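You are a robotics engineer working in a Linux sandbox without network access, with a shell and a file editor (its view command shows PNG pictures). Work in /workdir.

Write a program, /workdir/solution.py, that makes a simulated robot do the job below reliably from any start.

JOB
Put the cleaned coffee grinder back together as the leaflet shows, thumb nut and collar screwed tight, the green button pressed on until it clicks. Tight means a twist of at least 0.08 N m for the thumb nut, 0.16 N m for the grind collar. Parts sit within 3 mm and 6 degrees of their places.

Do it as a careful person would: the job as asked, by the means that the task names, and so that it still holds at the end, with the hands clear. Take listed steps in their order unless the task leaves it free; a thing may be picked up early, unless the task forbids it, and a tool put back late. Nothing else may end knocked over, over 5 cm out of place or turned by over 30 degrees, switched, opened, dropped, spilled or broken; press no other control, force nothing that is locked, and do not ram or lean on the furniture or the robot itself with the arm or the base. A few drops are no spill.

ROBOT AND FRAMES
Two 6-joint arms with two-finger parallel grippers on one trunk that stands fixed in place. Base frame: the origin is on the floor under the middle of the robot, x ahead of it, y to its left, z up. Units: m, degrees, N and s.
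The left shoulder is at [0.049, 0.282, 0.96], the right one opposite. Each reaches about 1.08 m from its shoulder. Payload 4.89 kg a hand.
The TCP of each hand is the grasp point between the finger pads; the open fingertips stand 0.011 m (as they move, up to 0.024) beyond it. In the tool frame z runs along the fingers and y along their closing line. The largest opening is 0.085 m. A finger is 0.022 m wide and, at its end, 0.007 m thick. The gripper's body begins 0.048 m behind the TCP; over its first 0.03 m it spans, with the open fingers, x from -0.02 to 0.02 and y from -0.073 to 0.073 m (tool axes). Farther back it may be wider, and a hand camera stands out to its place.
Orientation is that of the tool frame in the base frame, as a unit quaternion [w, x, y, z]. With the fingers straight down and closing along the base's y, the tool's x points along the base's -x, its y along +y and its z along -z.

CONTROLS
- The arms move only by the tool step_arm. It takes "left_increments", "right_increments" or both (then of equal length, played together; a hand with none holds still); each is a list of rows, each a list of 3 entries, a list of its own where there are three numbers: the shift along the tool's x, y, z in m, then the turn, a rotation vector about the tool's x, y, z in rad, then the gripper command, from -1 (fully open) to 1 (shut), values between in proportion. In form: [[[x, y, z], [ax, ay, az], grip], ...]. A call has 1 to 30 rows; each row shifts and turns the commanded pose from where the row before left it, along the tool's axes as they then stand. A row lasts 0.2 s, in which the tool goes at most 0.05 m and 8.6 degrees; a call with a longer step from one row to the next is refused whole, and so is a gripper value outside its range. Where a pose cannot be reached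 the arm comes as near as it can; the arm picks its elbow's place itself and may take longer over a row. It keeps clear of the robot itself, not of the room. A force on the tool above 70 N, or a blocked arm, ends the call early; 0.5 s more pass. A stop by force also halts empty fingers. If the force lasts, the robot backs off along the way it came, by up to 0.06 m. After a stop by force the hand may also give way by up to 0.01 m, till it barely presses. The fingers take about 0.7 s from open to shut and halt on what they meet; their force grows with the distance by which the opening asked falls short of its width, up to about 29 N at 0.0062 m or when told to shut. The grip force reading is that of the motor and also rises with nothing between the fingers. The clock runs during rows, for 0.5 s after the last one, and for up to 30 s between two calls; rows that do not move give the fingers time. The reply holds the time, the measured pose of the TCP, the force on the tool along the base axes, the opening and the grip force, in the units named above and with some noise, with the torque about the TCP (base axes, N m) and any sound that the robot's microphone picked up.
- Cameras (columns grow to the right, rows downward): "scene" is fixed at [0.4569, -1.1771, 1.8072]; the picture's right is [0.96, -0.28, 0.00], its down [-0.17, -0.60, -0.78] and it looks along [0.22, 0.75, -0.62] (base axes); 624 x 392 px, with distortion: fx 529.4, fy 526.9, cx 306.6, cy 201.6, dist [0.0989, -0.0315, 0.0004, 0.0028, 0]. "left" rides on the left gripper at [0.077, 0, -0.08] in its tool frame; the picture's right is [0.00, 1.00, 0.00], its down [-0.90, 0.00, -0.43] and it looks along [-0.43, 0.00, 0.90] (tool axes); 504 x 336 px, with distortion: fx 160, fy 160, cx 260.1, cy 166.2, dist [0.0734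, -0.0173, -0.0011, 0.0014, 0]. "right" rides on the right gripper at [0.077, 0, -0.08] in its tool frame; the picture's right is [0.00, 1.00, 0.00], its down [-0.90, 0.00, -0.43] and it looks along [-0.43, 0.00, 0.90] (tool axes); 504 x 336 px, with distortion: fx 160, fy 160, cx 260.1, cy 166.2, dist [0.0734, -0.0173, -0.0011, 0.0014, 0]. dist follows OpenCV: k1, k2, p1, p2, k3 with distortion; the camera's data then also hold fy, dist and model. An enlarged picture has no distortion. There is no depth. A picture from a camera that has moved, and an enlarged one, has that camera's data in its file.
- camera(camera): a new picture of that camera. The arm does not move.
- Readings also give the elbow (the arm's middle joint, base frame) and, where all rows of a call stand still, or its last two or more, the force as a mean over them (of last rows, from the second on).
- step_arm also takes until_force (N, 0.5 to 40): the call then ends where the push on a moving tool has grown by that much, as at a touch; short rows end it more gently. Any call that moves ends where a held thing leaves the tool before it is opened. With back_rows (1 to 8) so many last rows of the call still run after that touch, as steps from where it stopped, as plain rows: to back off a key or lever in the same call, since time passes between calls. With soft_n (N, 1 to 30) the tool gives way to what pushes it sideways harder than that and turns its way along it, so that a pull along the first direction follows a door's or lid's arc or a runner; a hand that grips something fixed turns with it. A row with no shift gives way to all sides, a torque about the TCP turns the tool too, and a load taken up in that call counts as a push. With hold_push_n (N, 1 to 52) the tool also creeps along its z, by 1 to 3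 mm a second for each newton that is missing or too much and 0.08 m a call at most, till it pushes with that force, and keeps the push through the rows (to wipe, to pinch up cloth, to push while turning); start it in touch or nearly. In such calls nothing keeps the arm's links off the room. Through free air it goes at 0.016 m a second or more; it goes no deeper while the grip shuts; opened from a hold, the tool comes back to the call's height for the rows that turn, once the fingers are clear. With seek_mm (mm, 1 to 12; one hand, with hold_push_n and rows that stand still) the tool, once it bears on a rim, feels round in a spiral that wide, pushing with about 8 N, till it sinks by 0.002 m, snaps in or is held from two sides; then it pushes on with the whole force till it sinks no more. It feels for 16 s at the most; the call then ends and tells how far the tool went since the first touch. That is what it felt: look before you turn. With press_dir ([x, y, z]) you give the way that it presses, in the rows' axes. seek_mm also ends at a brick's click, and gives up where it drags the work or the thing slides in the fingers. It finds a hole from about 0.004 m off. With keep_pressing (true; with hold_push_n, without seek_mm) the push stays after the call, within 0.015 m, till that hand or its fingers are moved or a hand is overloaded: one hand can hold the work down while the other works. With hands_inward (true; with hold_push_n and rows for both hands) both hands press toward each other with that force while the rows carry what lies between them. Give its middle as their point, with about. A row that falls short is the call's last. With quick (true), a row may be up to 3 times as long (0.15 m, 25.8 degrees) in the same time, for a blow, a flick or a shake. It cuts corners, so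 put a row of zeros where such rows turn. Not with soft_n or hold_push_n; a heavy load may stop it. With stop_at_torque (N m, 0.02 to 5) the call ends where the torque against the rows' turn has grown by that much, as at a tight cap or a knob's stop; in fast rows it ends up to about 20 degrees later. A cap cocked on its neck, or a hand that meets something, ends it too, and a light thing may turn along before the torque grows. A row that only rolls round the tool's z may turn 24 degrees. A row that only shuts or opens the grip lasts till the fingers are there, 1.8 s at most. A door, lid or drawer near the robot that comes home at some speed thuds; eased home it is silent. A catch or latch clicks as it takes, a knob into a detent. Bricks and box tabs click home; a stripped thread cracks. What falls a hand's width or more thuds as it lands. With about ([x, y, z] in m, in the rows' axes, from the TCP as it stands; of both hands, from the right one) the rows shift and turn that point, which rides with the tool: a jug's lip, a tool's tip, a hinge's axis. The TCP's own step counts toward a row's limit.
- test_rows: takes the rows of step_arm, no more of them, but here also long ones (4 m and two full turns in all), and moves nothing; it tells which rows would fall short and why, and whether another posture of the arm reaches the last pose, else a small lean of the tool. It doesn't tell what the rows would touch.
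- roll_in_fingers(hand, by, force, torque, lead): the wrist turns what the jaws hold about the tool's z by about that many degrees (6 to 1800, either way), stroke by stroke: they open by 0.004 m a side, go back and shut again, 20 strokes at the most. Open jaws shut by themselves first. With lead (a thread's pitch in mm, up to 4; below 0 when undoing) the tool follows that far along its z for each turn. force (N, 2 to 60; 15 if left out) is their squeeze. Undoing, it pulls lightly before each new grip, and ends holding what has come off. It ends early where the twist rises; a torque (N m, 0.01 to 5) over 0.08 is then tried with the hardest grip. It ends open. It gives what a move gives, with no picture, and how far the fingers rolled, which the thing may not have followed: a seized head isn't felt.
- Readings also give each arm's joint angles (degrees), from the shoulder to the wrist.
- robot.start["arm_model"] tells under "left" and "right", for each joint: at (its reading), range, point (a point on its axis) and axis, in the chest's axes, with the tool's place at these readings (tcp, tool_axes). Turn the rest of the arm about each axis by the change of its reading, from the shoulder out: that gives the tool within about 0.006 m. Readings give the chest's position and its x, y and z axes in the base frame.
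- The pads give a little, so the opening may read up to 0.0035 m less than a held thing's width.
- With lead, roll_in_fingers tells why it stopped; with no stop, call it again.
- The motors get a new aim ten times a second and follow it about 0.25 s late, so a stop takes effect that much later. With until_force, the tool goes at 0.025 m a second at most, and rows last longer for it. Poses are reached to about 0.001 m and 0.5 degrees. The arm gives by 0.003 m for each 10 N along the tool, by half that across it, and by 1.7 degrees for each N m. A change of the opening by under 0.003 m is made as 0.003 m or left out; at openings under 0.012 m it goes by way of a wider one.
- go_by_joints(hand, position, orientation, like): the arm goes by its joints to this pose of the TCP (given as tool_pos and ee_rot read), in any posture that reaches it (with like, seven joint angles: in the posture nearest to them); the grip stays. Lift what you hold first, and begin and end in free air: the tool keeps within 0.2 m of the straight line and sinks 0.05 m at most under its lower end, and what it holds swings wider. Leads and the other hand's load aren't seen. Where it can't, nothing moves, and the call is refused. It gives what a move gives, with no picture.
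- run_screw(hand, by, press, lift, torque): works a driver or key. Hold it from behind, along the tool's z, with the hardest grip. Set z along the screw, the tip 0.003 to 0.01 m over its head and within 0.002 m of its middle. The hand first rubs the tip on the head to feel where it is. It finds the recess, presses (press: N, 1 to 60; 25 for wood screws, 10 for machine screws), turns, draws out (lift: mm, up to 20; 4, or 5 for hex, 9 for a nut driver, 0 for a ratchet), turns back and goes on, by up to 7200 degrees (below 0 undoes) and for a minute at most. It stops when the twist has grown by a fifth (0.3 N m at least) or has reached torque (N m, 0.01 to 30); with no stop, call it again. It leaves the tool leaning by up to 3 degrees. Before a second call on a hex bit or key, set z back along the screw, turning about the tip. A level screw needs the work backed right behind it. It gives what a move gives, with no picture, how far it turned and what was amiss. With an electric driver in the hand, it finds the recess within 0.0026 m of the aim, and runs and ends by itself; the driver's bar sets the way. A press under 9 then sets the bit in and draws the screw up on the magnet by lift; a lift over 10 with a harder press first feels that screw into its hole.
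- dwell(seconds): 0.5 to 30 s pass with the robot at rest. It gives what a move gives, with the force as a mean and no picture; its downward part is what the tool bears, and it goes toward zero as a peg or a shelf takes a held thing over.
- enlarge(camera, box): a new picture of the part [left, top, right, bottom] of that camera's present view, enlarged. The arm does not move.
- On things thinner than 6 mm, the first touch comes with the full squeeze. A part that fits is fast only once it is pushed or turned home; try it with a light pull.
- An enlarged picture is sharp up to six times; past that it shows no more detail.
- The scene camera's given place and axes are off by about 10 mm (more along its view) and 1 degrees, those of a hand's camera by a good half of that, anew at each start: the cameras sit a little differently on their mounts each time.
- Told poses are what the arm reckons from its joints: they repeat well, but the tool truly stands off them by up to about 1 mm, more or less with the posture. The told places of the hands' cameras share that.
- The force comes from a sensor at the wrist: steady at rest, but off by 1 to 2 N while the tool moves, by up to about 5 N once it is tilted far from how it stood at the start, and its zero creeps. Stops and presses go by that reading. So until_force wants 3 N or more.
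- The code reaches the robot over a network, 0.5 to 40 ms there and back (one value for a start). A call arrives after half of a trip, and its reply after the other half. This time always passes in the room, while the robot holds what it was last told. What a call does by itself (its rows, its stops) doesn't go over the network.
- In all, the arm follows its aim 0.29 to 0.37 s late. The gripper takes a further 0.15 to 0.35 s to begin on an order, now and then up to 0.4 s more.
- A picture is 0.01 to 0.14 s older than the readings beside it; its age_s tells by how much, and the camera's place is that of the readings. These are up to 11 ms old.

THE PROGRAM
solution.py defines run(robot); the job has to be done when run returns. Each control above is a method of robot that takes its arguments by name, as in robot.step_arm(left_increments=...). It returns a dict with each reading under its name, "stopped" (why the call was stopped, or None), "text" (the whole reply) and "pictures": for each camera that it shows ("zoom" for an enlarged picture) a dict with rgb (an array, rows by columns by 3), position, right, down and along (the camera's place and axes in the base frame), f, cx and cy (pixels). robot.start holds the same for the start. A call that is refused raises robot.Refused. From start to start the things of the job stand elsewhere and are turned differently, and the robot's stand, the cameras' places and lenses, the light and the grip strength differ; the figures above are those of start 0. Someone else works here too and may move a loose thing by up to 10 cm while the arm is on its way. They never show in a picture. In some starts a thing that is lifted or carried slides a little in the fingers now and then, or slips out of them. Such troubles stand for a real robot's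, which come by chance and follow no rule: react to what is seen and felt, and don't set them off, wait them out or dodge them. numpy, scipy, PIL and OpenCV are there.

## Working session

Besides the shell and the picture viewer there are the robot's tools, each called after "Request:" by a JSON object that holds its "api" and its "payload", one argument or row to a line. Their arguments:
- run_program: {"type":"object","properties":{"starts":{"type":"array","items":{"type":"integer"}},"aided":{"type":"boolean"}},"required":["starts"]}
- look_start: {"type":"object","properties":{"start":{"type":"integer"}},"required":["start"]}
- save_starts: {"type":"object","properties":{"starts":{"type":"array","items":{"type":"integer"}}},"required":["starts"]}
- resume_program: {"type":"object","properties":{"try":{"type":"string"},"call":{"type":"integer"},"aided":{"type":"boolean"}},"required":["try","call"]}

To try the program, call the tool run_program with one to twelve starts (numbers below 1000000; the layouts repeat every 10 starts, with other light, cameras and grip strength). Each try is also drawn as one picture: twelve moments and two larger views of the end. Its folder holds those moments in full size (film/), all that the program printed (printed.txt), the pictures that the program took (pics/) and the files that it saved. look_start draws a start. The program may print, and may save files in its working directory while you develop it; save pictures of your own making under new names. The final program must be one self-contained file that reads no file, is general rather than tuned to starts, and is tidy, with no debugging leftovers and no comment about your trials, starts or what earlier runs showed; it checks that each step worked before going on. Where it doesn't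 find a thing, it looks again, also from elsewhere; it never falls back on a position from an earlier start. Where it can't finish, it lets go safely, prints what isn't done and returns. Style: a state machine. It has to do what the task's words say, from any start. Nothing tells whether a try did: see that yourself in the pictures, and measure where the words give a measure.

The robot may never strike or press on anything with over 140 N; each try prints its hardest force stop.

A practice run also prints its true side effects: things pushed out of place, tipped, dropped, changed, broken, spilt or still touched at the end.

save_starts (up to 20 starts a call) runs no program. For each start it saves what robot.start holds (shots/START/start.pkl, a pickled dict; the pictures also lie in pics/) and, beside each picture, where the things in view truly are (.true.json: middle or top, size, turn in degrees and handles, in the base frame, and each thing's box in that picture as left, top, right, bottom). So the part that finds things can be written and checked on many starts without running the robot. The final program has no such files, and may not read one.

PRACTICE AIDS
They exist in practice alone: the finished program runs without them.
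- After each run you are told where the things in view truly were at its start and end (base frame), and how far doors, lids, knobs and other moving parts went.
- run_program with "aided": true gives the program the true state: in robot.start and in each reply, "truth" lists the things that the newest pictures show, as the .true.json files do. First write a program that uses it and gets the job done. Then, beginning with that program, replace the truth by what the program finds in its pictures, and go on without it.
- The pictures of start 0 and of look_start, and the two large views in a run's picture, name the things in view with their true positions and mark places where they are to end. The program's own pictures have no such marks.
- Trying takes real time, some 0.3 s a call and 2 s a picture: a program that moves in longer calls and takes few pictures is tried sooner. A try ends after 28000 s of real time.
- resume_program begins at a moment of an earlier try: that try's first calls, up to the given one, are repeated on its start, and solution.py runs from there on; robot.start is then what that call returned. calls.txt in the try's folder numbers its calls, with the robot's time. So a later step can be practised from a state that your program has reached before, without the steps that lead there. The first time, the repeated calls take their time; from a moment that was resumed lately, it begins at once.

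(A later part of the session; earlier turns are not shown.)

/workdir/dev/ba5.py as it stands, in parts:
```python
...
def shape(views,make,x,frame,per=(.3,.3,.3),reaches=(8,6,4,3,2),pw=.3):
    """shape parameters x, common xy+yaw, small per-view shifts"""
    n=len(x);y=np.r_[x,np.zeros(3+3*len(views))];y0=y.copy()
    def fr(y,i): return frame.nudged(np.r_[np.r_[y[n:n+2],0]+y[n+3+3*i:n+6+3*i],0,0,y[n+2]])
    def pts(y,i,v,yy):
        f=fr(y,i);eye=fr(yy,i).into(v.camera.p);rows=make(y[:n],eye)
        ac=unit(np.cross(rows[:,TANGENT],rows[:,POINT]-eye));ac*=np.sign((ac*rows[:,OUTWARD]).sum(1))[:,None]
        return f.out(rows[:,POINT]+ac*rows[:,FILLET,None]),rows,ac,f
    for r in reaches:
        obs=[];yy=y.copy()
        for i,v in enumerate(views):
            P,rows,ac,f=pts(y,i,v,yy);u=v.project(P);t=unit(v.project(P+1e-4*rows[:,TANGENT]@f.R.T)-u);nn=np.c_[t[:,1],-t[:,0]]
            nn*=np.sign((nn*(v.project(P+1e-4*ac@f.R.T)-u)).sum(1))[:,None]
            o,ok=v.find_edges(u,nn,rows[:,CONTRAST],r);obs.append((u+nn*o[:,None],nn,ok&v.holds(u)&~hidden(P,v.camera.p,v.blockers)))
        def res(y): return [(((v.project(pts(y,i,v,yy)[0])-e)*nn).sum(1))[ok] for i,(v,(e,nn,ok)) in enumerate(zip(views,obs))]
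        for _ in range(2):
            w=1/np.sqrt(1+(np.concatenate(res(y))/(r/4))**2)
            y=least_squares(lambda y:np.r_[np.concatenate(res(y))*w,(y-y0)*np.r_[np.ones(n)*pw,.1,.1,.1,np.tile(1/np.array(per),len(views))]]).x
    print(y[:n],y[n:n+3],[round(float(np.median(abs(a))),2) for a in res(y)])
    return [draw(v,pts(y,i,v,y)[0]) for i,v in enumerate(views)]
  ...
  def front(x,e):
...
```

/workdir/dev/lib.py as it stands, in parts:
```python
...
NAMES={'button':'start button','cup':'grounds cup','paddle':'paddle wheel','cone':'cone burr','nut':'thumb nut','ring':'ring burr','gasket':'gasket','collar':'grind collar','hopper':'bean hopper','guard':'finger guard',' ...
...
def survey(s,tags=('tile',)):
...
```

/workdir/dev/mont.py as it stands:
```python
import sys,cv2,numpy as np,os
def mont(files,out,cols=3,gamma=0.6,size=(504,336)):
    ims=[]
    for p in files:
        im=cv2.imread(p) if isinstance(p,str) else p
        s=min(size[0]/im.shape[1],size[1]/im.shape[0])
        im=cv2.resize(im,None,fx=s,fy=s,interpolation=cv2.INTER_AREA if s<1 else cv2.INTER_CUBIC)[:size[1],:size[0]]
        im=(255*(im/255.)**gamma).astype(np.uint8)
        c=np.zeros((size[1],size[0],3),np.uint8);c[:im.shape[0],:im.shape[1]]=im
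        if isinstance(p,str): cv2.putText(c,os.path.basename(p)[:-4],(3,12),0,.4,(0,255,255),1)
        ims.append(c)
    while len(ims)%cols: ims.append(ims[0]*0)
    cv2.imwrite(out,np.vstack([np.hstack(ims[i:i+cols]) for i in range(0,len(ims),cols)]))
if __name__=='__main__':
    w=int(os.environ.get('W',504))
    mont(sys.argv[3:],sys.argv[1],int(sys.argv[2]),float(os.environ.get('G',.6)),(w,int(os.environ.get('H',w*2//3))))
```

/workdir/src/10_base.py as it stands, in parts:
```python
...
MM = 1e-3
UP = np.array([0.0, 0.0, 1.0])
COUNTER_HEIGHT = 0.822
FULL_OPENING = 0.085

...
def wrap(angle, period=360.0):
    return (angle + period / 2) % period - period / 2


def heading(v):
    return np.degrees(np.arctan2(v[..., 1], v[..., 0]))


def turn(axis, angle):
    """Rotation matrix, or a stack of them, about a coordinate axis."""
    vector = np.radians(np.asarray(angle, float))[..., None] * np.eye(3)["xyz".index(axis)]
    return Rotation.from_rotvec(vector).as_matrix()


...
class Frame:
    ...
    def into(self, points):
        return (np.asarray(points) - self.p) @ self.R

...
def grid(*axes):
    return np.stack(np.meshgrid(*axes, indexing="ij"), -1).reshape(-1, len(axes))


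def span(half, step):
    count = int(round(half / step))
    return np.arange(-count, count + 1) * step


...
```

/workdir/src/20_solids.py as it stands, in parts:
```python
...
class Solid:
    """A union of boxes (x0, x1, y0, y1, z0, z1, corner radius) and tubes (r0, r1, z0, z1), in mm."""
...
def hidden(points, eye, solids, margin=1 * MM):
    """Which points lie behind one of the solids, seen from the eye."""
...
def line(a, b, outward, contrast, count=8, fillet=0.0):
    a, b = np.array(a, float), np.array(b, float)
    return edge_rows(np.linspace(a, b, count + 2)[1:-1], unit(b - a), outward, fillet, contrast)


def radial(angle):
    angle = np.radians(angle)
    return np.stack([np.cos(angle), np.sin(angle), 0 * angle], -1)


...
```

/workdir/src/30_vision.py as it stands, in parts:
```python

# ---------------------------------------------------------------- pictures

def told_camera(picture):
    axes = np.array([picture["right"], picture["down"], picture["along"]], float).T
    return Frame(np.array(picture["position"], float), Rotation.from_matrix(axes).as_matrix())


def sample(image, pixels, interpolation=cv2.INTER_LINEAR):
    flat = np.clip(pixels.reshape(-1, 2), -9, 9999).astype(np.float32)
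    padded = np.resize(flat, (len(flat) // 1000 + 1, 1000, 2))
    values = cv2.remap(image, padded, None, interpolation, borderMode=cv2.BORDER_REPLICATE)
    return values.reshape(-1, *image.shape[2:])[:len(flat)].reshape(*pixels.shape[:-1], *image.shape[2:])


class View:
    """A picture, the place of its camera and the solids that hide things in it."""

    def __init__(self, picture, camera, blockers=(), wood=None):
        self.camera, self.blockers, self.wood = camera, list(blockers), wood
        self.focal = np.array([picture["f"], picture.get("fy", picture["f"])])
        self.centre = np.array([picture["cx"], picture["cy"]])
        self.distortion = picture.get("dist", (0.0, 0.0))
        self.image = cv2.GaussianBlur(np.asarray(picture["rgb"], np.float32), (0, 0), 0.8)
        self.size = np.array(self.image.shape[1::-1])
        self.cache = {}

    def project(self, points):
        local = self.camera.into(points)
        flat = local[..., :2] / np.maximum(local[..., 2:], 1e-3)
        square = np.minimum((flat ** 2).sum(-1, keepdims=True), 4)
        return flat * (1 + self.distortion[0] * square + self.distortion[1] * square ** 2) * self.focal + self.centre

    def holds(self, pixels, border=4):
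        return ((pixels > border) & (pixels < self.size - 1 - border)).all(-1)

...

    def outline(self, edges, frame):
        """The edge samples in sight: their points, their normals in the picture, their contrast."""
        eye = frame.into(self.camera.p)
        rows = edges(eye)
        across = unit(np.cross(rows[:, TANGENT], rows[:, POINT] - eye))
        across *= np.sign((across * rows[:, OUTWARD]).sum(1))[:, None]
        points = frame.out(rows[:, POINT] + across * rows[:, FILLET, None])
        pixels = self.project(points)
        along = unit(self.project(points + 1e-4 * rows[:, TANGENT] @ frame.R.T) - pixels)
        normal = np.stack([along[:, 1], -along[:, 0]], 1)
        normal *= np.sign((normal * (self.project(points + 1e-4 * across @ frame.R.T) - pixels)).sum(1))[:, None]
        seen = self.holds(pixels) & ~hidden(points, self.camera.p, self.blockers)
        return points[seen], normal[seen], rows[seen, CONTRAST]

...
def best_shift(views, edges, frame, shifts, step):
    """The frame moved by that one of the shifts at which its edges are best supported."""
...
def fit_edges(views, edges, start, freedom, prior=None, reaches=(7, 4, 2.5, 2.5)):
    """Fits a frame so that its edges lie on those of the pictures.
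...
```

View /tmp/a.jpg

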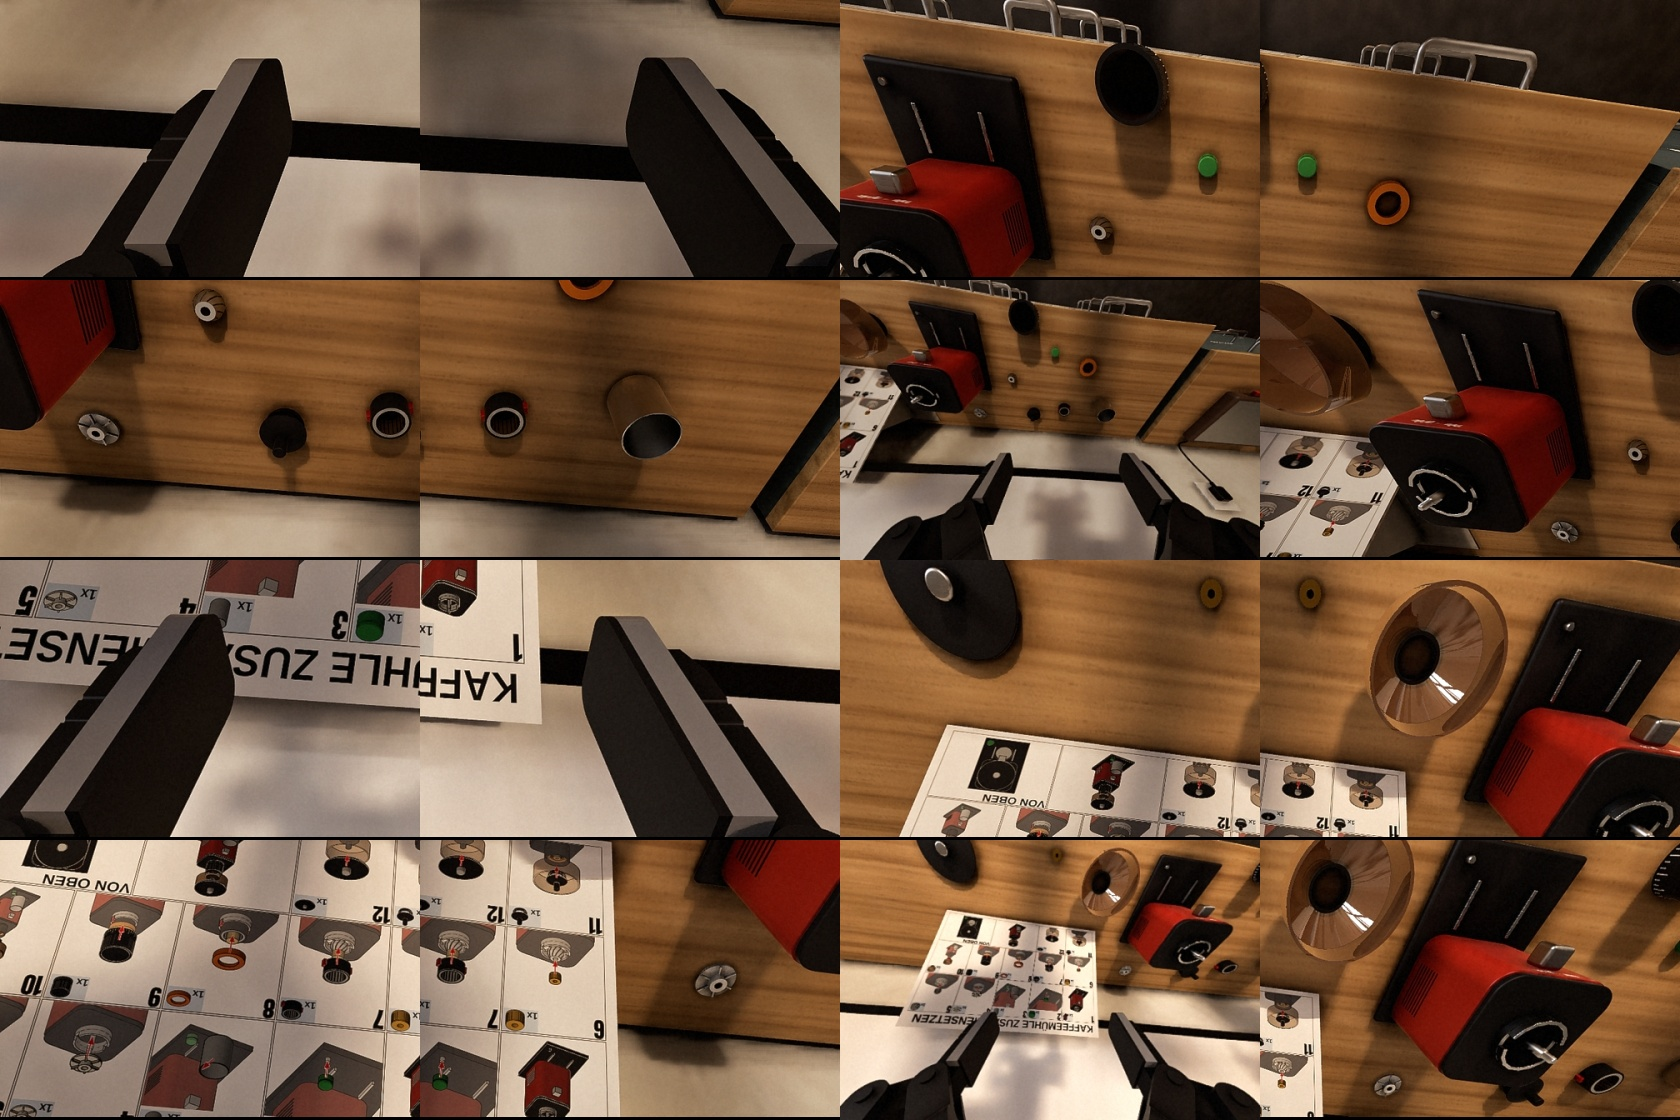

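```bash
cd /workdir/dev; rm /tmp/a.jpg; sed -i 's/len(views))\]\]).x/len(views))]],y).x/' ba5.py; python3 ba5.py
```

```text
nut
[ 9.614 14.287  3.353  9.514] [ 0.536 -0.59   0.01 ] [0.07, 0.44, 0.1]
lid
[56.285 11.666  8.389 10.588 29.595] [ 0.137 -0.73  -0.054] [0.17, 0.2, 0.11]
hopper
[55.083 86.164 52.049 42.97  23.269 22.134 15.027 51.243 43.822] [0.827 0.007 0.128] [0.12, 0.13, 0.26]
button
[11.048 15.013  2.483 11.001] [ 0.26   0.308 -0.015] [0.26, 0.25, 0.19]
guard
[24.966 23.759  6.685  1.957 18.065] [ 0.556 -0.664  0.008] [0.2, 0.18]
rim
[ 25.624  22.334 166.493  12.745] [ 0.079 -0.019 -0.266] [0.29, 0.37, 0.39, 0.19, 0.4, 0.27]
cap
[ 53.799  19.513 149.059   0.047 142.651  55.363] [ 0.44  -0.28  -0.149] [0.29, 0.54, 0.31, 0.21, 0.43, 0.26, 0.44, 0.37]
front
[121.566  51.873   2.827  22.243  31.456   2.036  19.865  14.767   7.113  55.305] [ 0.618 -0.187 -0.16 ] [0.2, 0.18, 0.27, 0.21, 0.19, 0.37, 0.35]
```

View /tmp/a.jpg

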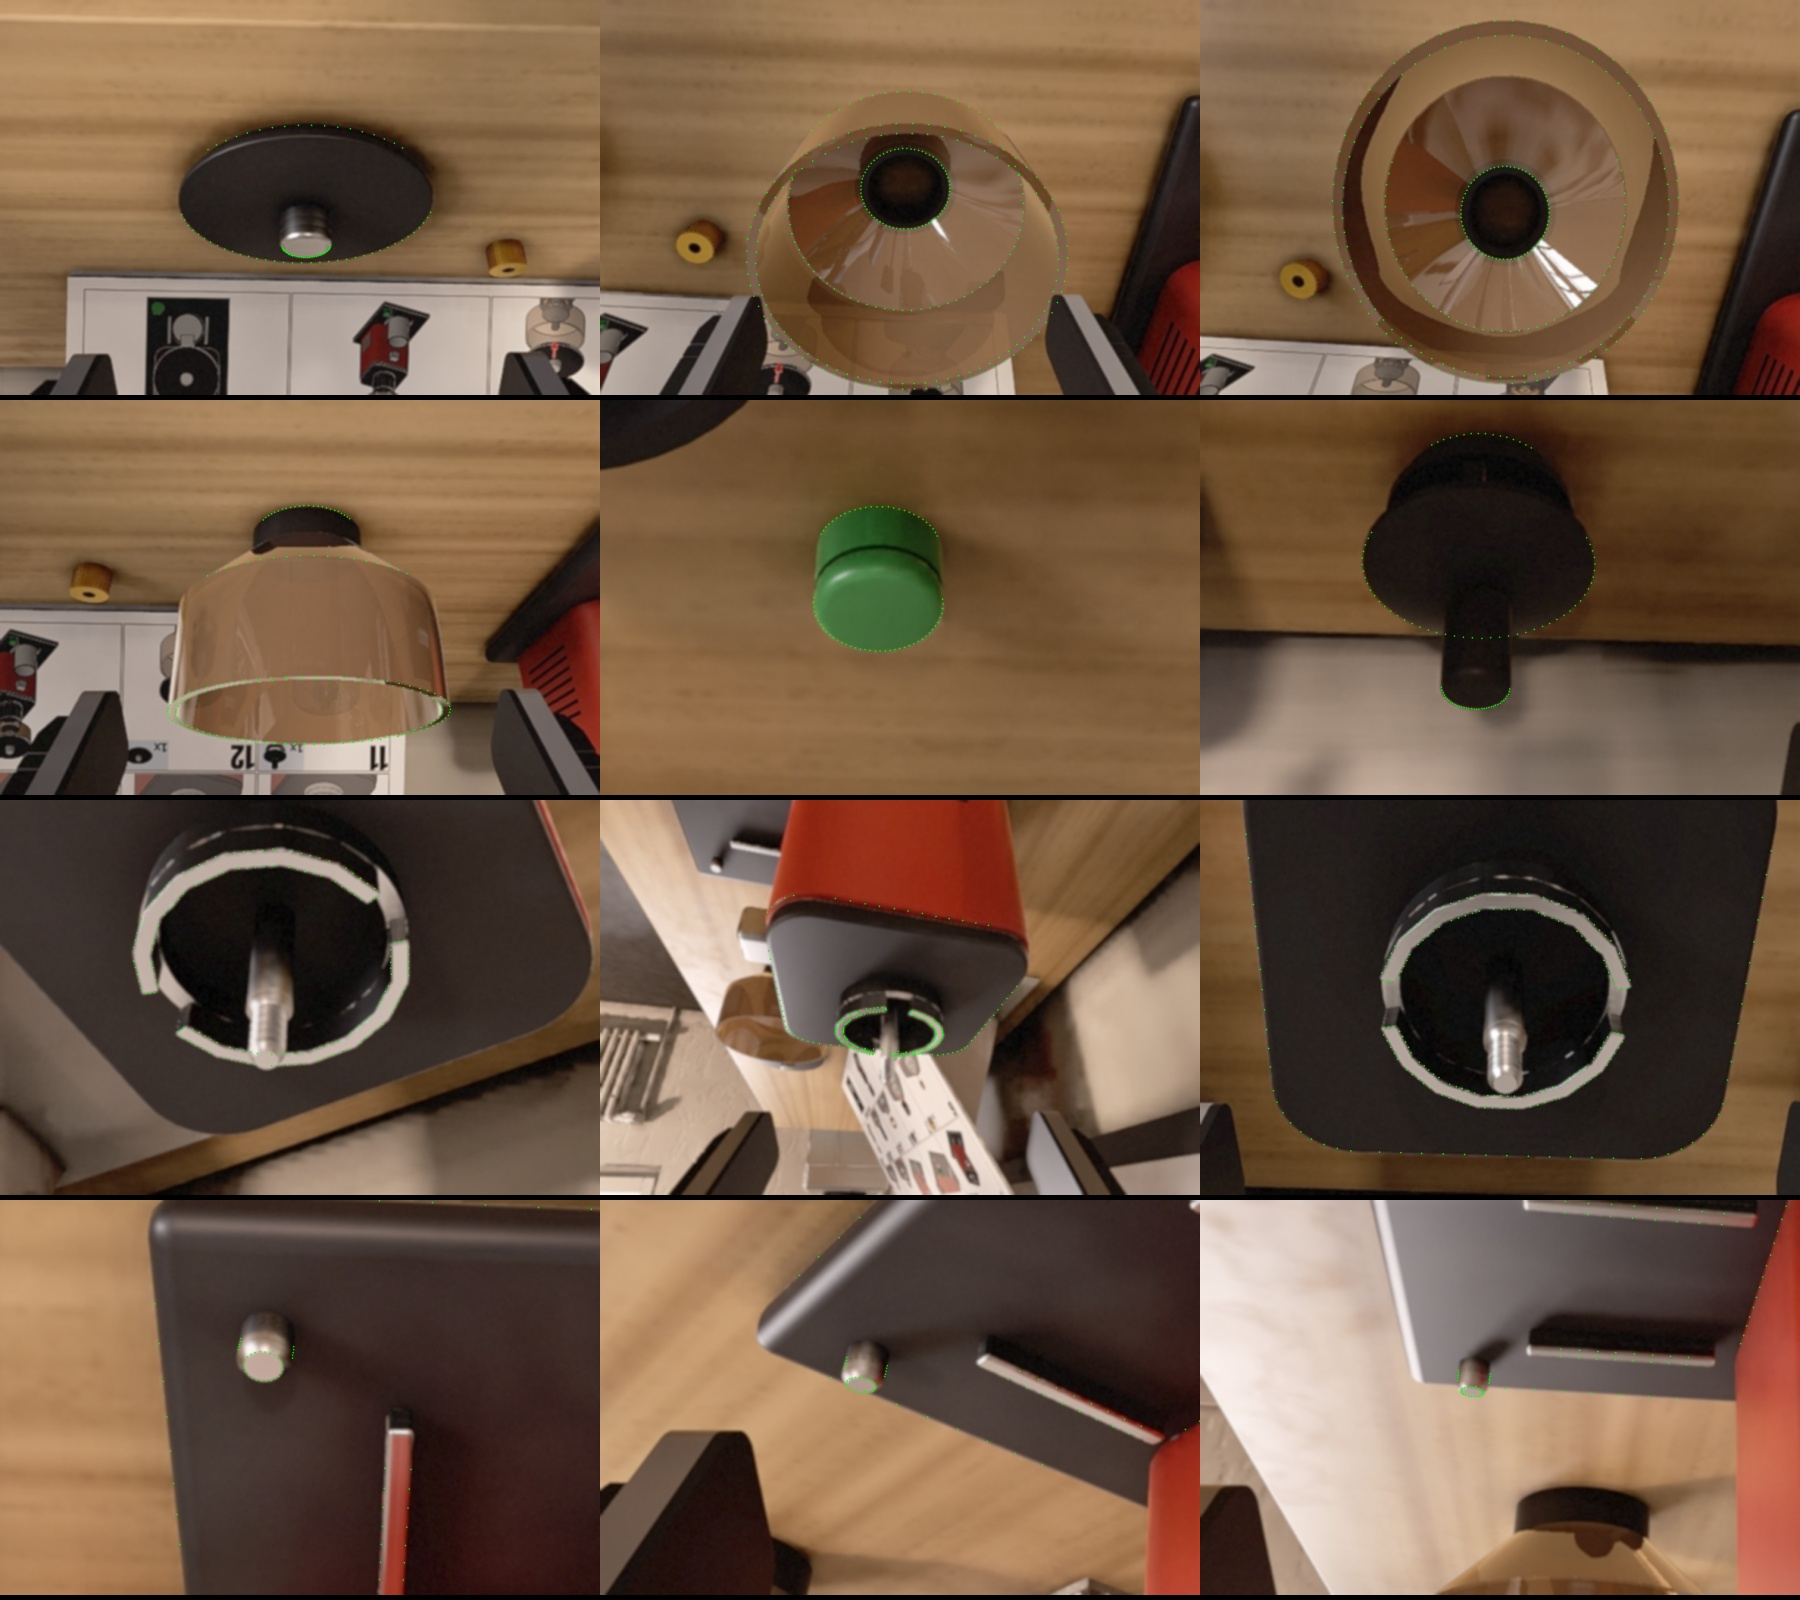

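```bash
cd /workdir; cat > src/25_parts.py <<'E'


# ---------------------------------------------------------------- the grinder and its parts

@dataclass(frozen=True)
class Part:
    """A round part. Its frame lies in the middle of its foot; all sizes are in mm."""
    name: str
    tubes: tuple
    faces: tuple = ()       # circles seen all round: radius, height, contrast
    drums: tuple = ()       # cylinders seen by their outline: radius, foot, top, contrast, rounding
    colours: tuple = ()     # colour, radius, height and half the arc's angle about the near side
    seat: tuple = (0, 0, 0)  # its place in the grinder's frame
    entry: float = 0        # how far over its seat it first meets the grinder
    width: float = 0        # what the fingers close on
    hold: float = 0         # the height of the fingers' lowest corner
    pinch: float = 0        # the radius of the wall, for a part that is held by its wall

    @property
    def radius(self):
        return max(tube[1] for tube in self.tubes) * MM

    @property
    def height(self):
        return max(tube[3] for tube in self.tubes) * MM

    def solid(self, frame):
        return Solid(frame, tubes=self.tubes)

    def edges(self, eye):
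        near, away = heading(eye), np.hypot(*eye[:2]) / MM
        rows = [arc(radius, height, 0, 360, contrast) for radius, height, contrast in self.faces]
        for radius, foot, top, contrast, fillet in self.drums:
            half = np.degrees(np.arccos(min(1, radius / away)))
            if top is not None:
                rows.append(arc(radius - fillet, top - fillet, near + half, near + 360 - half, contrast, fillet))
            if foot is not None and half > 30:
                rows.append(arc(radius, foot, near - half, near + half, contrast))
        return np.vstack(rows)


BUTTON = Part(
    "green button", tubes=((0, 11, 0, 15),), drums=((11, 0, 15, ANY, 2.5),),
    colours=(("green", 7, 15, 180), ("not green", 19, 8, 180)),
    seat=(122, 52, 14), entry=8, width=22, hold=2.5)
CUP = Part(
    "grounds cup", tubes=((26, 28, 0, 70), (0, 28, 0, 2)), faces=((26.3, 70, DARK),), drums=((27.6, 1, 70, ANY, 0),),
    colours=(("grey", 20, 70, 180), ("black", 23, 70, 180), ("not black", 31, 70, 70), ("wood", 35, 0, 60)),
    seat=(85, 0, 14), entry=2, width=56, hold=42)
PADDLE = Part(
    "paddle wheel", tubes=((4.3, 21, 0, 8), (4.3, 9, 0, 12)), faces=((4.28, 12, DARK), (9, 12, BRIGHT)),
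    drums=((21, 0, 3.5, ANY, 0),),
    colours=(("white", 15, 4, 180), ("white", 6.6, 12, 180), ("wood", 28, 2, 180)),
    seat=(0, 0, 150), entry=40, width=42, hold=0.8)
CONE = Part(
    "cone burr", tubes=((4.3, 13.5, 0, 8), (4.3, 11.5, 0, 18)), faces=((4.28, 18, DARK), (9, 18, ANY)),
    drums=((13.3, 0, None, ANY, 0),),
    colours=(("white", 6.6, 18, 180), ("wood", 18, 0, 100), ("wood", 24, 9, 180)),
    seat=(0, 0, 162), entry=28, width=26, hold=1.5)
NUT = Part(
    "thumb nut", tubes=((3.3, 9.5, 0, 14),), faces=((3.3, 14, DARK), (9.5, 14, ANY)), drums=((9.5, 0, None, ANY, 0),),
    colours=(("brass", 6.5, 14, 180), ("not brass", 18, 7, 180)),
    seat=(0, 0, 180), entry=10, width=19, hold=2)
RING = Part(
    "ring burr", tubes=((15.4, 21.5, 0, 26), (15.4, 25, 0, 12)), faces=((15.4, 26, DARK), (19, 26, BRIGHT)),
    drums=((21.3, 0, 26, DARK, 0),),
    colours=(("white", 17.2, 26, 180), ("black", 21.5, 22, 50), ("not white", 9, 26, 180)),
    seat=(0, 0, 158), entry=36, width=43, hold=13)
GASKET = Part(
    "gasket", tubes=((16, 25, 0, 11),), faces=((15.85, 11, DARK), (24.85, 11, ANY)), drums=((24.8, 0, None, ANY, 0),),
    colours=(("orange", 20.5, 11, 180), ("not orange", 33, 5, 180)),
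    seat=(0, 0, 178), entry=16, width=50, hold=1.5)
COLLAR = Part(
    "grind collar", tubes=((26, 30, 0, 50),), faces=((26, 50, DARK),), drums=((30, 0, 50, ANY, 0),),
    colours=(("black", 26, 50, 180), ("black", 17, 50, 180), ("black", 5, 50, 180), ("black", 27, 15, 60),
             ("not black", 35, 0, 100), ("not black", 35, 50, -100)),
    seat=(0, 0, 150), entry=44, width=60, hold=24)
HOPPER = Part(
    "bean hopper", tubes=((52, 55, 42, 85), (41, 55, 33, 43), (31, 45, 23, 33), (22, 34, 13, 23), (19, 23, 0, 14)),
    faces=((55, 85, ANY), (52, 85, ANY), (22.1, 14, DARK)), drums=((55, 42, None, ANY, 0), (51.3, None, 43, ANY, 0)),
    colours=(("black", 20.3, 14, 180), ("not black", 28, 20, 180), ("not black", 42, 34, 180), ("wood", 54, 60, 180)),
    seat=(0, 0, 189), entry=11, width=3, hold=60, pinch=53.5)
GUARD = Part(
    "finger guard", tubes=((0, 18, 0, 22), (0, 25, 21, 26), (0, 16, 21, 30), (0, 6.5, 0, 55)),
    drums=((25, None, 23.8, DARK, 0), (6.6, None, 55, DARK, 2), (18, 0, None, DARK, 0)),
    colours=(("black", 21, 24, 180), ("black", 12, 27, 180), ("not black", 30, 24, -100), ("not black", 30, 0, 100)),
    seat=(0, 0, 195), entry=12, width=13, hold=35)
LID = Part(
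    "hopper lid", tubes=((0, 51, 0, 8), (0, 56, 8, 12), (0, 10.5, 0, 29)),
    drums=((56, 8, 11.3, DARK, 1), (10.5, None, 29, BRIGHT, 1.5)),
    colours=(("black", 50, 11, 180), ("black", 35, 11, 180), ("white", 5, 29, 180), ("not black", 64, 8, 180)),
    seat=(0, 0, 266), entry=8, width=21, hold=14)
LEAFLET_ORDER = (BUTTON, CUP, PADDLE, CONE, NUT, RING, GASKET, COLLAR, HOPPER, GUARD, LID)

# The grinder's frame lies on the counter under its shaft, with x towards its front.
GRINDER_BOXES = ((-60, 140, -70, 70, 0, 14, 3), (-55.5, 55.5, -55.5, 55.5, 0, 150, 10), (50, 76, -12, 12, 106, 127, 0),
                 (61, 107, 29.5, 33.5, 0, 20, 0), (61, 107, -33.5, -29.5, 0, 20, 0))
GRINDER_TUBES = ((22, 25.7, 150, 166), (0, 4, 150, 190))
CHAMBER = Part(
    "burr chamber", tubes=GRINDER_TUBES, faces=((22.1, 166, DARK), (25.4, 166, BRIGHT)),
    colours=(("black", 44, 150, 180), ("white", 23.7, 166, 180)))


def rim_edges():
    """The chamber's rim: two arcs of seven straight pieces, with a slot on either side."""
    rows = []
    for middle in (0, 180):
        corners = middle + np.linspace(-77.25, 77.25, 8)
        for a, b in zip(corners, corners[1:]):
            for radius, contrast in ((25.65, BRIGHT), (22.35, DARK)):
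                rows.append(line(radial(a) * radius, radial(b) * radius, radial((a + b) / 2), contrast, 6))
        for a, side in ((corners[0], -90), (corners[-1], 90)):
            rows.append(line(radial(a) * 25.65, radial(a) * 22.35, radial(a + side), BRIGHT, 3))
    rows = np.vstack(rows)
    rows[:, POINT] += 166 * MM * UP
    return rows


def cap_edges(eye):
    """The black cap: its outline on the far sides, its border with the red housing on the near ones."""
    rows = []
    for side in (0, 90, 180, 270):
        out, along = radial(side), radial(side + 90)
        corner = ((out + along) * 34.3)[:2]
        for half, height, sign, limits in ((53.8, 148.7, -1, (50, 20)), (55.3, 142.3, 1, (72, 120))):
            if sign * (eye @ out / MM - limits[0]) > 0:
                middle = out * half + UP * height
                rows.append(line(middle - along * 34.3, middle + along * 34.3, out, DARK, 16))
            if sign * (eye @ radial(side + 45) / MM - limits[1]) > 0:
                rows.append(arc(half - 34.3, height, side + 10, side + 80, DARK, step=10, centre=corner))
    return np.vstack(rows)


def pin_edges(eye):
    pin = np.array(BUTTON.seat, float)
    near = heading(eye - pin * MM)
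    rows = [arc(2.8, 22, 0, 360, ANY, step=12, centre=pin[:2])]
    for out in radial(near + np.array([-88, 88])):
        rows.append(line(pin + 4 * out + 2 * UP, pin + 4 * out + 7 * UP, out, BRIGHT, 6))
    return np.vstack(rows)


def plate_edges(eye):
    """The base plate's outline, its rails and the button's pin, as far as the housing leaves them in sight."""
    rows = [pin_edges(eye)]
    for side in (-1, 1):
        for rail in (-31.5, 31.5):
            rows.append(line((62, rail + side * 1.9, 19.7), (106, rail + side * 1.9, 19.7), (0, side, 0), BRIGHT))
    corners = np.array([(136, -66, 0), (136, 66, 0), (-56, 66, 0), (-56, -66, 0), (136, -66, 0)])
    for side, a, b in zip((0, 90, 180, 270), corners, corners[1:]):
        height = UP * (4 if (eye / MM - a) @ radial(side) > 4 else 10)
        rows.append(line(a + height, b + height, radial(side), DARK, 24, fillet=4))
    rows = np.vstack(rows)
    return rows[~hidden(rows[:, POINT], eye, [Solid(Frame(), GRINDER_BOXES[1:3])], 3 * MM)]


def grinder_edges(eye):
    return np.vstack([rim_edges(), cap_edges(eye), plate_edges(eye)])


# The leaflet's frame lies in the middle of its lower edge, with x towards the reader.
LEAFLET_HALF_WIDTH, LEAFLET_LENGTH, LEAFLET_LEAN = 210, 300, 28


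def leaflet_points(across, along):
    flat = grid([0], across, along) * MM
    return flat @ turn("y", -LEAFLET_LEAN).T


def leaflet_solid(frame):
    board = frame @ Frame(R=turn("y", -LEAFLET_LEAN))
    return Solid(board, ((-170, 0, -LEAFLET_HALF_WIDTH, LEAFLET_HALF_WIDTH, 0, LEAFLET_LENGTH, 0),))
E
python3 - <<'E'
p='/workdir/src/30_vision.py';s=open(p).read()
s=s.replace("blockers=(), wood=None):\n        self.camera, self.blockers, self.wood = camera, list(blockers), wood","blockers=()):\n        self.camera, self.blockers = camera, list(blockers)")
s=s.replace('''    def outline(self, edges''','''    def colour(self, name):
        """How much each pixel has the named colour, from 0 to 1."""
        if name.startswith("not "):
            return 1 - self.colour(name[4:])
        if name not in self.cache:
            self.cache.update(colour_maps(self.image))
        return self.cache[name]

    def share(self, name, points):
        """How much of each set of points in the picture shows the colour; 0 where most lie outside."""
        pixels = self.project(points)
        inside = self.holds(pixels, 0)
        return (sample(self.colour(name), pixels) * inside).sum(-1) / np.maximum(inside.sum(-1), 0.6 * inside.shape[-1])

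    def outline(self, edges''')
s=s.replace('''class View:''','''def ramp(value, none, full):
    return np.clip((value - none) / (full - none), 0, 1)


def colour_maps(image):
    """Colour classes by two ratios that hardly change with the light."""
    red, green, blue = np.moveaxis(image, -1, 0)
    redness, yellowness = (red - green) / (red + green + 4), (green - blue) / (green + blue + 4)
    grey = ramp(yellowness, 0.26, 0.16) * ramp(np.abs(redness - 0.05), 0.25, 0.15)
    deep = ramp(yellowness, 0.42, 0.54)
    return {"grey": grey,
            "white": grey * ramp(green, 14, 34),
            "black": np.maximum(grey * ramp(green, 70, 30), ramp(red, 16, 8)),
            "wood": ramp(yellowness, 0.16, 0.25) * ramp(yellowness, 0.66, 0.54) * ramp(np.abs(redness - 0.24), 0.2, 0.14),
            "brass": deep * ramp(np.abs(redness - 0.2), 0.18, 0.1),
            "orange": deep * ramp(redness, 0.28, 0.35),
            "red": ramp(redness, 0.4, 0.5) * ramp(yellowness, 0.62, 0.5),
            "green": ramp(redness, -0.08, -0.22)}


class View:''')
open(p,'w').write(s)
E
cat > src/35_find.py <<'E'


# ---------------------------------------------------------------- finding things

def level_shifts(half, step):
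    return grid(span(half, step), span(half, step), [0])


def colour_match(view, part, places):
    """How well the picture's colours suit the part standing at each of the places."""
    score = np.ones(len(places))
    near = heading(view.camera.p - places)
    for name, radius, height, half in part.colours:
        alive = np.flatnonzero(score > 0.1)
        if len(alive):
            angles = near[alive, None] + np.linspace(-half, half, 13)[:-1] + half / 12 + (180 if half < 0 else 0)
            score[alive] *= view.share(name, places[alive, None] + (radial(angles) * radius + UP * height) * MM)
    return score


def sightings(view, part, places, step, count=3):
    """The likeliest spots of a standing part, by colour and outline: a list of (score, frame)."""
    places = places[view.holds(view.project(places + UP * part.colours[0][2] * MM), 10)]
    score, found = colour_match(view, part, places), []
    for _ in range(4 * count):
        if len(found) == count or not len(score) or score.max() <= 0.1:
            break
        colours, place = score.max(), places[score.argmax()]
        score[np.linalg.norm(places - place, axis=1) < 12 * MM] = 0
        if not hidden(place + UP * part.height, view.camera.p, view.blockers):
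            frame, _ = best_shift([view], part.edges, Frame(place), level_shifts(8 * MM, step / 2), step / 2)
            frame, outline = best_shift([view], part.edges, frame, level_shifts(step / 2, step / 6), step / 6)
            found.append((outline * np.sqrt(colours), frame))
    return found


def spot_red_housing(views, counter):
    """A rough place of the grinder: where all the views see red."""
    places = grid(np.arange(0.4, 1.2, 0.01), np.arange(-0.8, 0.8, 0.01), [counter])
    core = grid(*[span(0.03, 0.03)] * 2, [0.04, 0.07, 0.1])
    score = np.sum([np.sqrt(view.share("red", places[:, None] + core)) for view in views], 0)
    return places[score.argmax()] if score.max() > 0.6 else None


def find_grinder(views, near, edges=grinder_edges):
    """The grinder's frame and the quality of its fit, from the chamber's rim and the outline."""
    places = near + level_shifts(0.2, 2 * MM)
    found = [sighting for view in views for sighting in sightings(view, CHAMBER, places, 2 * MM)]
    if not found:
        return None, 0.0
    place = max(found, key=lambda sighting: sighting[0])[1].p
    turned = [best_shift(views, edges, Frame(place, turn("z", yaw)), level_shifts(2 * MM, 2 * MM), 3 * MM)
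              for yaw in range(0, 360, 2)]
    frame = max(turned, key=lambda result: result[1])[0]
    return fit_edges(views, edges, frame, (5, 5, 5, 0, 0, 3))


def find_leaflet(views, grinder):
    """The leaflet's frame: a light board with the counter's wood before and beside it."""
    half = LEAFLET_HALF_WIDTH
    rims = [leaflet_points(np.linspace(6 - half, half - 6, 12), [8]),
            leaflet_points([8 - half, half - 8], np.linspace(10, 200, 8))]
    beyond = [grid([12], np.linspace(-half, half, 12), [0]) * MM,
              leaflet_points([-half - 14, half + 14], np.linspace(5, 70, 6))]
    best, places, yaws = None, grid(np.arange(0.55, 1.1, 0.01), grinder.p[1] + span(0.8, 0.01), grinder.p[2:]), span(45, 3)
    for _ in range(2):
        results = []
        for view, yaw in itertools.product(views, yaws):
            score = np.ones(len(places))
            for name, points in zip(("white", "white", "wood", "wood"), rims + beyond):
                alive = score > 0.2
                score[alive] *= view.share(name, places[alive, None] + points @ turn("z", 180 + yaw).T)
            results.append((score.max(), yaw, places[score > score.max() - 0.01].mean(0)))
        score, yaw, place = max(results, key=lambda result: result[0])
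        best = Frame(place, turn("z", 180 + yaw)) if score > 0.25 else None
        places, yaws = place + level_shifts(0.02, 2 * MM), yaw + span(3, 0.5)
    return best


def find_wall(views, grinder):
    """A frame on the counter's far edge, with x into the wall."""
    results = []
    places = grinder.p + grid(np.arange(0.06, 0.5, 4 * MM), [0], [0])
    for yaw in span(30, 1):
        edge = places[:, None] + grid([0], span(0.5, 0.02), [0]) @ turn("z", yaw).T
        score = 0
        for view in views:
            wood = [sample(view.colour("wood"), view.project(edge + radial(yaw) * by)) for by in (-0.01, 0.01, 0.05, 0.1)]
            score = score + (wood[0] * np.prod(1 - np.array(wood[1:]), 0) * view.holds(view.project(edge))
                             * ~hidden(edge, view.camera.p, view.blockers[1:], 0.02)).sum(1)
        results.append((score.max(), Frame(places[score.argmax()], turn("z", yaw))))
    return max(results, key=lambda result: result[0])[1]


def find_parts(views, parts, places, taken=()):
    """The best spot of each part that is seen, no two of them overlapping."""
    seen = [(score, part, frame) for view in views for part in parts
            for score, frame in sightings(view, part, places, 2 * MM) if score > SIGHTING_SCORE]
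    found = dict(taken)
    for score, part, frame in sorted(seen, key=lambda sighting: -sighting[0]):
        if part not in found and all(np.linalg.norm(frame.p - spot.p) > max(part.radius, other.radius)
                                     for other, spot in found.items()):
            found[part] = frame
    return {part: found[part] for part in parts if part in found}
E
sed -i 's/^FULL_OPENING = 0.085/FULL_OPENING = 0.085\nSIGHTING_SCORE = 0.2/' src/10_base.py
cat > dev/t_find.py <<'E'
from lib import *
S_={p.name:[[],[]] for p in LEAFLET_ORDER}
for s in range(10):
    V,tr,S=survey(s,('tile','full','body'));t=time.time()
    near=spot_red_housing([View(p,told_camera(p)) for p in S['pictures'].values()],.822)
    G,q=find_grinder([v for v in V if v.tag=='body'],near);t1=time.time()
    for v in V: v.blockers.append(Solid(G,GRINDER_BOXES,GRINDER_TUBES))
    full=[v for v in V if v.tag=='full'];L=find_leaflet(full,G);t2=time.time()
    for v in V: v.blockers.append(leaflet_solid(L))
    W=find_wall(full,G);t3=time.time()
    print(s,(near-tr['body'].p)[:2]/MM,(G.p-tr['body'].p)/MM,round(wrap(G.yaw-tr['body'].yaw),1),round(q,2),'leaf',tr['leaflet'].into(L.p)[:2]/MM,round(wrap(L.yaw-tr['leaflet'].yaw),1),'wall',W.p[:2],round(W.yaw),W.into(tr['leaflet'].p)[:1],np.diff([t,t1,t2,t3]))
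    places=grid(np.arange(.45,1.15,.002),G.p[1]+span(.75,.002),[.822])
    for k,p in zip(NAMES,LEAFLET_ORDER):
        good=[0];bad=[0]
        for v in V:
            if v.tag=='tile':
                for sc,f in sightings(v,p,places,.002): (good if np.linalg.norm(f.p-tr[k].p)<.005 else bad if np.linalg.norm(f.p-tr[k].p)>.03 else []).append(sc)
        S_[p.name][0].append(max(good));S_[p.name][1].append(max(bad))
print(time.time()-t3)
for k,v in S_.items(): print(k,np.array(v[0]),np.array(v[1]))
E
cd dev; python3 t_find.py
```

```text
0 [-12.49 -38.26] [ 0.36  0.47 -0.37] 179.7 0.71 leaf [97.24 -3.05] -2.0 wall [ 1.05 -0.  ] 8 [-0.13] [2.91 1.25 6.94]
1 [-28.98  -9.6 ] [0.24 0.39 0.74] -0.3 0.72 leaf [94.79 -5.39] -2.0 wall [ 1.05 -0.06] -1 [-0.15] [2.78 1.27 6.2 ]
2 [-19.85  21.49] [-1.12 -0.4  -0.34] -0.0 0.62 leaf [96.13 -3.17] -1.0 wall [ 1.1  -0.05] -4 [-0.19] [2.9  1.28 6.16]
3 [-25.61 -21.43] [-0.38  0.28  0.21] 0.5 0.8 leaf [93.8  -6.33] -2.0 wall [ 1.03 -0.11] -6 [-0.13] [2.75 1.22 6.26]
4 [-12.61 -18.57] [-0.26 -1.61  0.56] 0.2 0.7 leaf [98.63 -0.66] -2.0 wall [1.05 0.21] 14 [-0.13] [2.65 1.27 5.86]
5 [-15.39 -12.57] [ 0.67  0.62 -0.65] 0.4 0.71 leaf [93.97 -4.12] -1.5 wall [ 1.04 -0.24] -11 [-0.12] [2.36 1.19 6.27]
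6 [-33.54  -2.27] [-0.41 -0.67  0.26] -0.0 0.75 leaf [95.19 -4.23] -2.0 wall [1.04 0.08] 6 [-0.12] [2.8  1.19 6.35]
7 [-27.51   9.74] [-0.83  1.69  0.23] 0.7 0.38 leaf [96.69  1.28] -1.0 wall [ 1.08 -0.09] 11 [-0.14] [2.82 1.24 6.12]
8 [-49.22 -19.82] [ 0.24  0.6  -0.13] 0.0 0.68 leaf [95.96 -2.57] -1.5 wall [1.09 0.14] 8 [-0.14] [2.92 1.26 6.25]
9 [-19.71 -10.6 ] [ 0.38  0.26 -0.09] -0.3 0.78 leaf [95.91  2.14] -0.5 wall [1.03 0.05] 1 [-0.12] [2.7  1.16 6.21]
12.660079956054688
green button [0.69 0.68 0.72 0.68 0.7  0.76 0.74 0.68 0.73 0.71] [0.21 0.24 0.33 0.17 0.15 0.36 0.21 0.11 0.28 0.18]
grounds cup [0.68 0.66 0.63 0.73 0.62 0.67 0.71 0.72 0.6  0.75] [0.61 0.58 0.5  0.21 0.23 0.23 0.25 0.5  0.48 0.31]
paddle wheel [0.74 0.75 0.78 0.8  0.5  0.77 0.76 0.83 0.77 0.84] [0.2  0.17 0.16 0.2  0.22 0.18 0.23 0.22 0.18 0.17]
cone burr [0.69 0.57 0.8  0.83 0.8  0.73 0.79 0.75 0.75 0.65] [0.19 0.37 0.23 0.71 0.21 0.48 0.65 0.61 0.34 0.57]
thumb nut [0.8  0.81 0.7  0.75 0.72 0.58 0.69 0.78 0.77 0.73] [0.12 0.22 0.22 0.21 0.14 0.2  0.16 0.21 0.21 0.12]
ring burr [0.72 0.66 0.79 0.7  0.   0.74 0.54 0.71 0.72 0.72] [0.16 0.13 0.11 0.17 0.22 0.12 0.2  0.2  0.16 0.2 ]
gasket [0.72 0.67 0.71 0.81 0.76 0.69 0.75 0.67 0.74 0.75] [0.13 0.15 0.17 0.18 0.17 0.18 0.12 0.18 0.19 0.14]
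grind collar [0.35 0.47 0.59 0.5  0.59 0.56 0.46 0.54 0.6  0.42] [0.18 0.21 0.25 0.11 0.42 0.16 0.2  0.15 0.19 0.23]
bean hopper [0.52 0.55 0.49 0.54 0.5  0.51 0.54 0.46 0.47 0.52] [0.18 0.15 0.19 0.16 0.17 0.18 0.19 0.17 0.17 0.22]
finger guard [0.7  0.53 0.46 0.69 0.57 0.45 0.74 0.75 0.58 0.5 ] [0.28 0.33 0.29 0.42 0.29 0.33 0.48 0.32 0.41 0.46]
hopper lid [0.81 0.8  0.68 0.73 0.8  0.76 0.77 0.78 0.82 0.78] [0.22 0.13 0.11 0.11 0.14 0.12 0.11 0.12 0.14 0.1 ]
```

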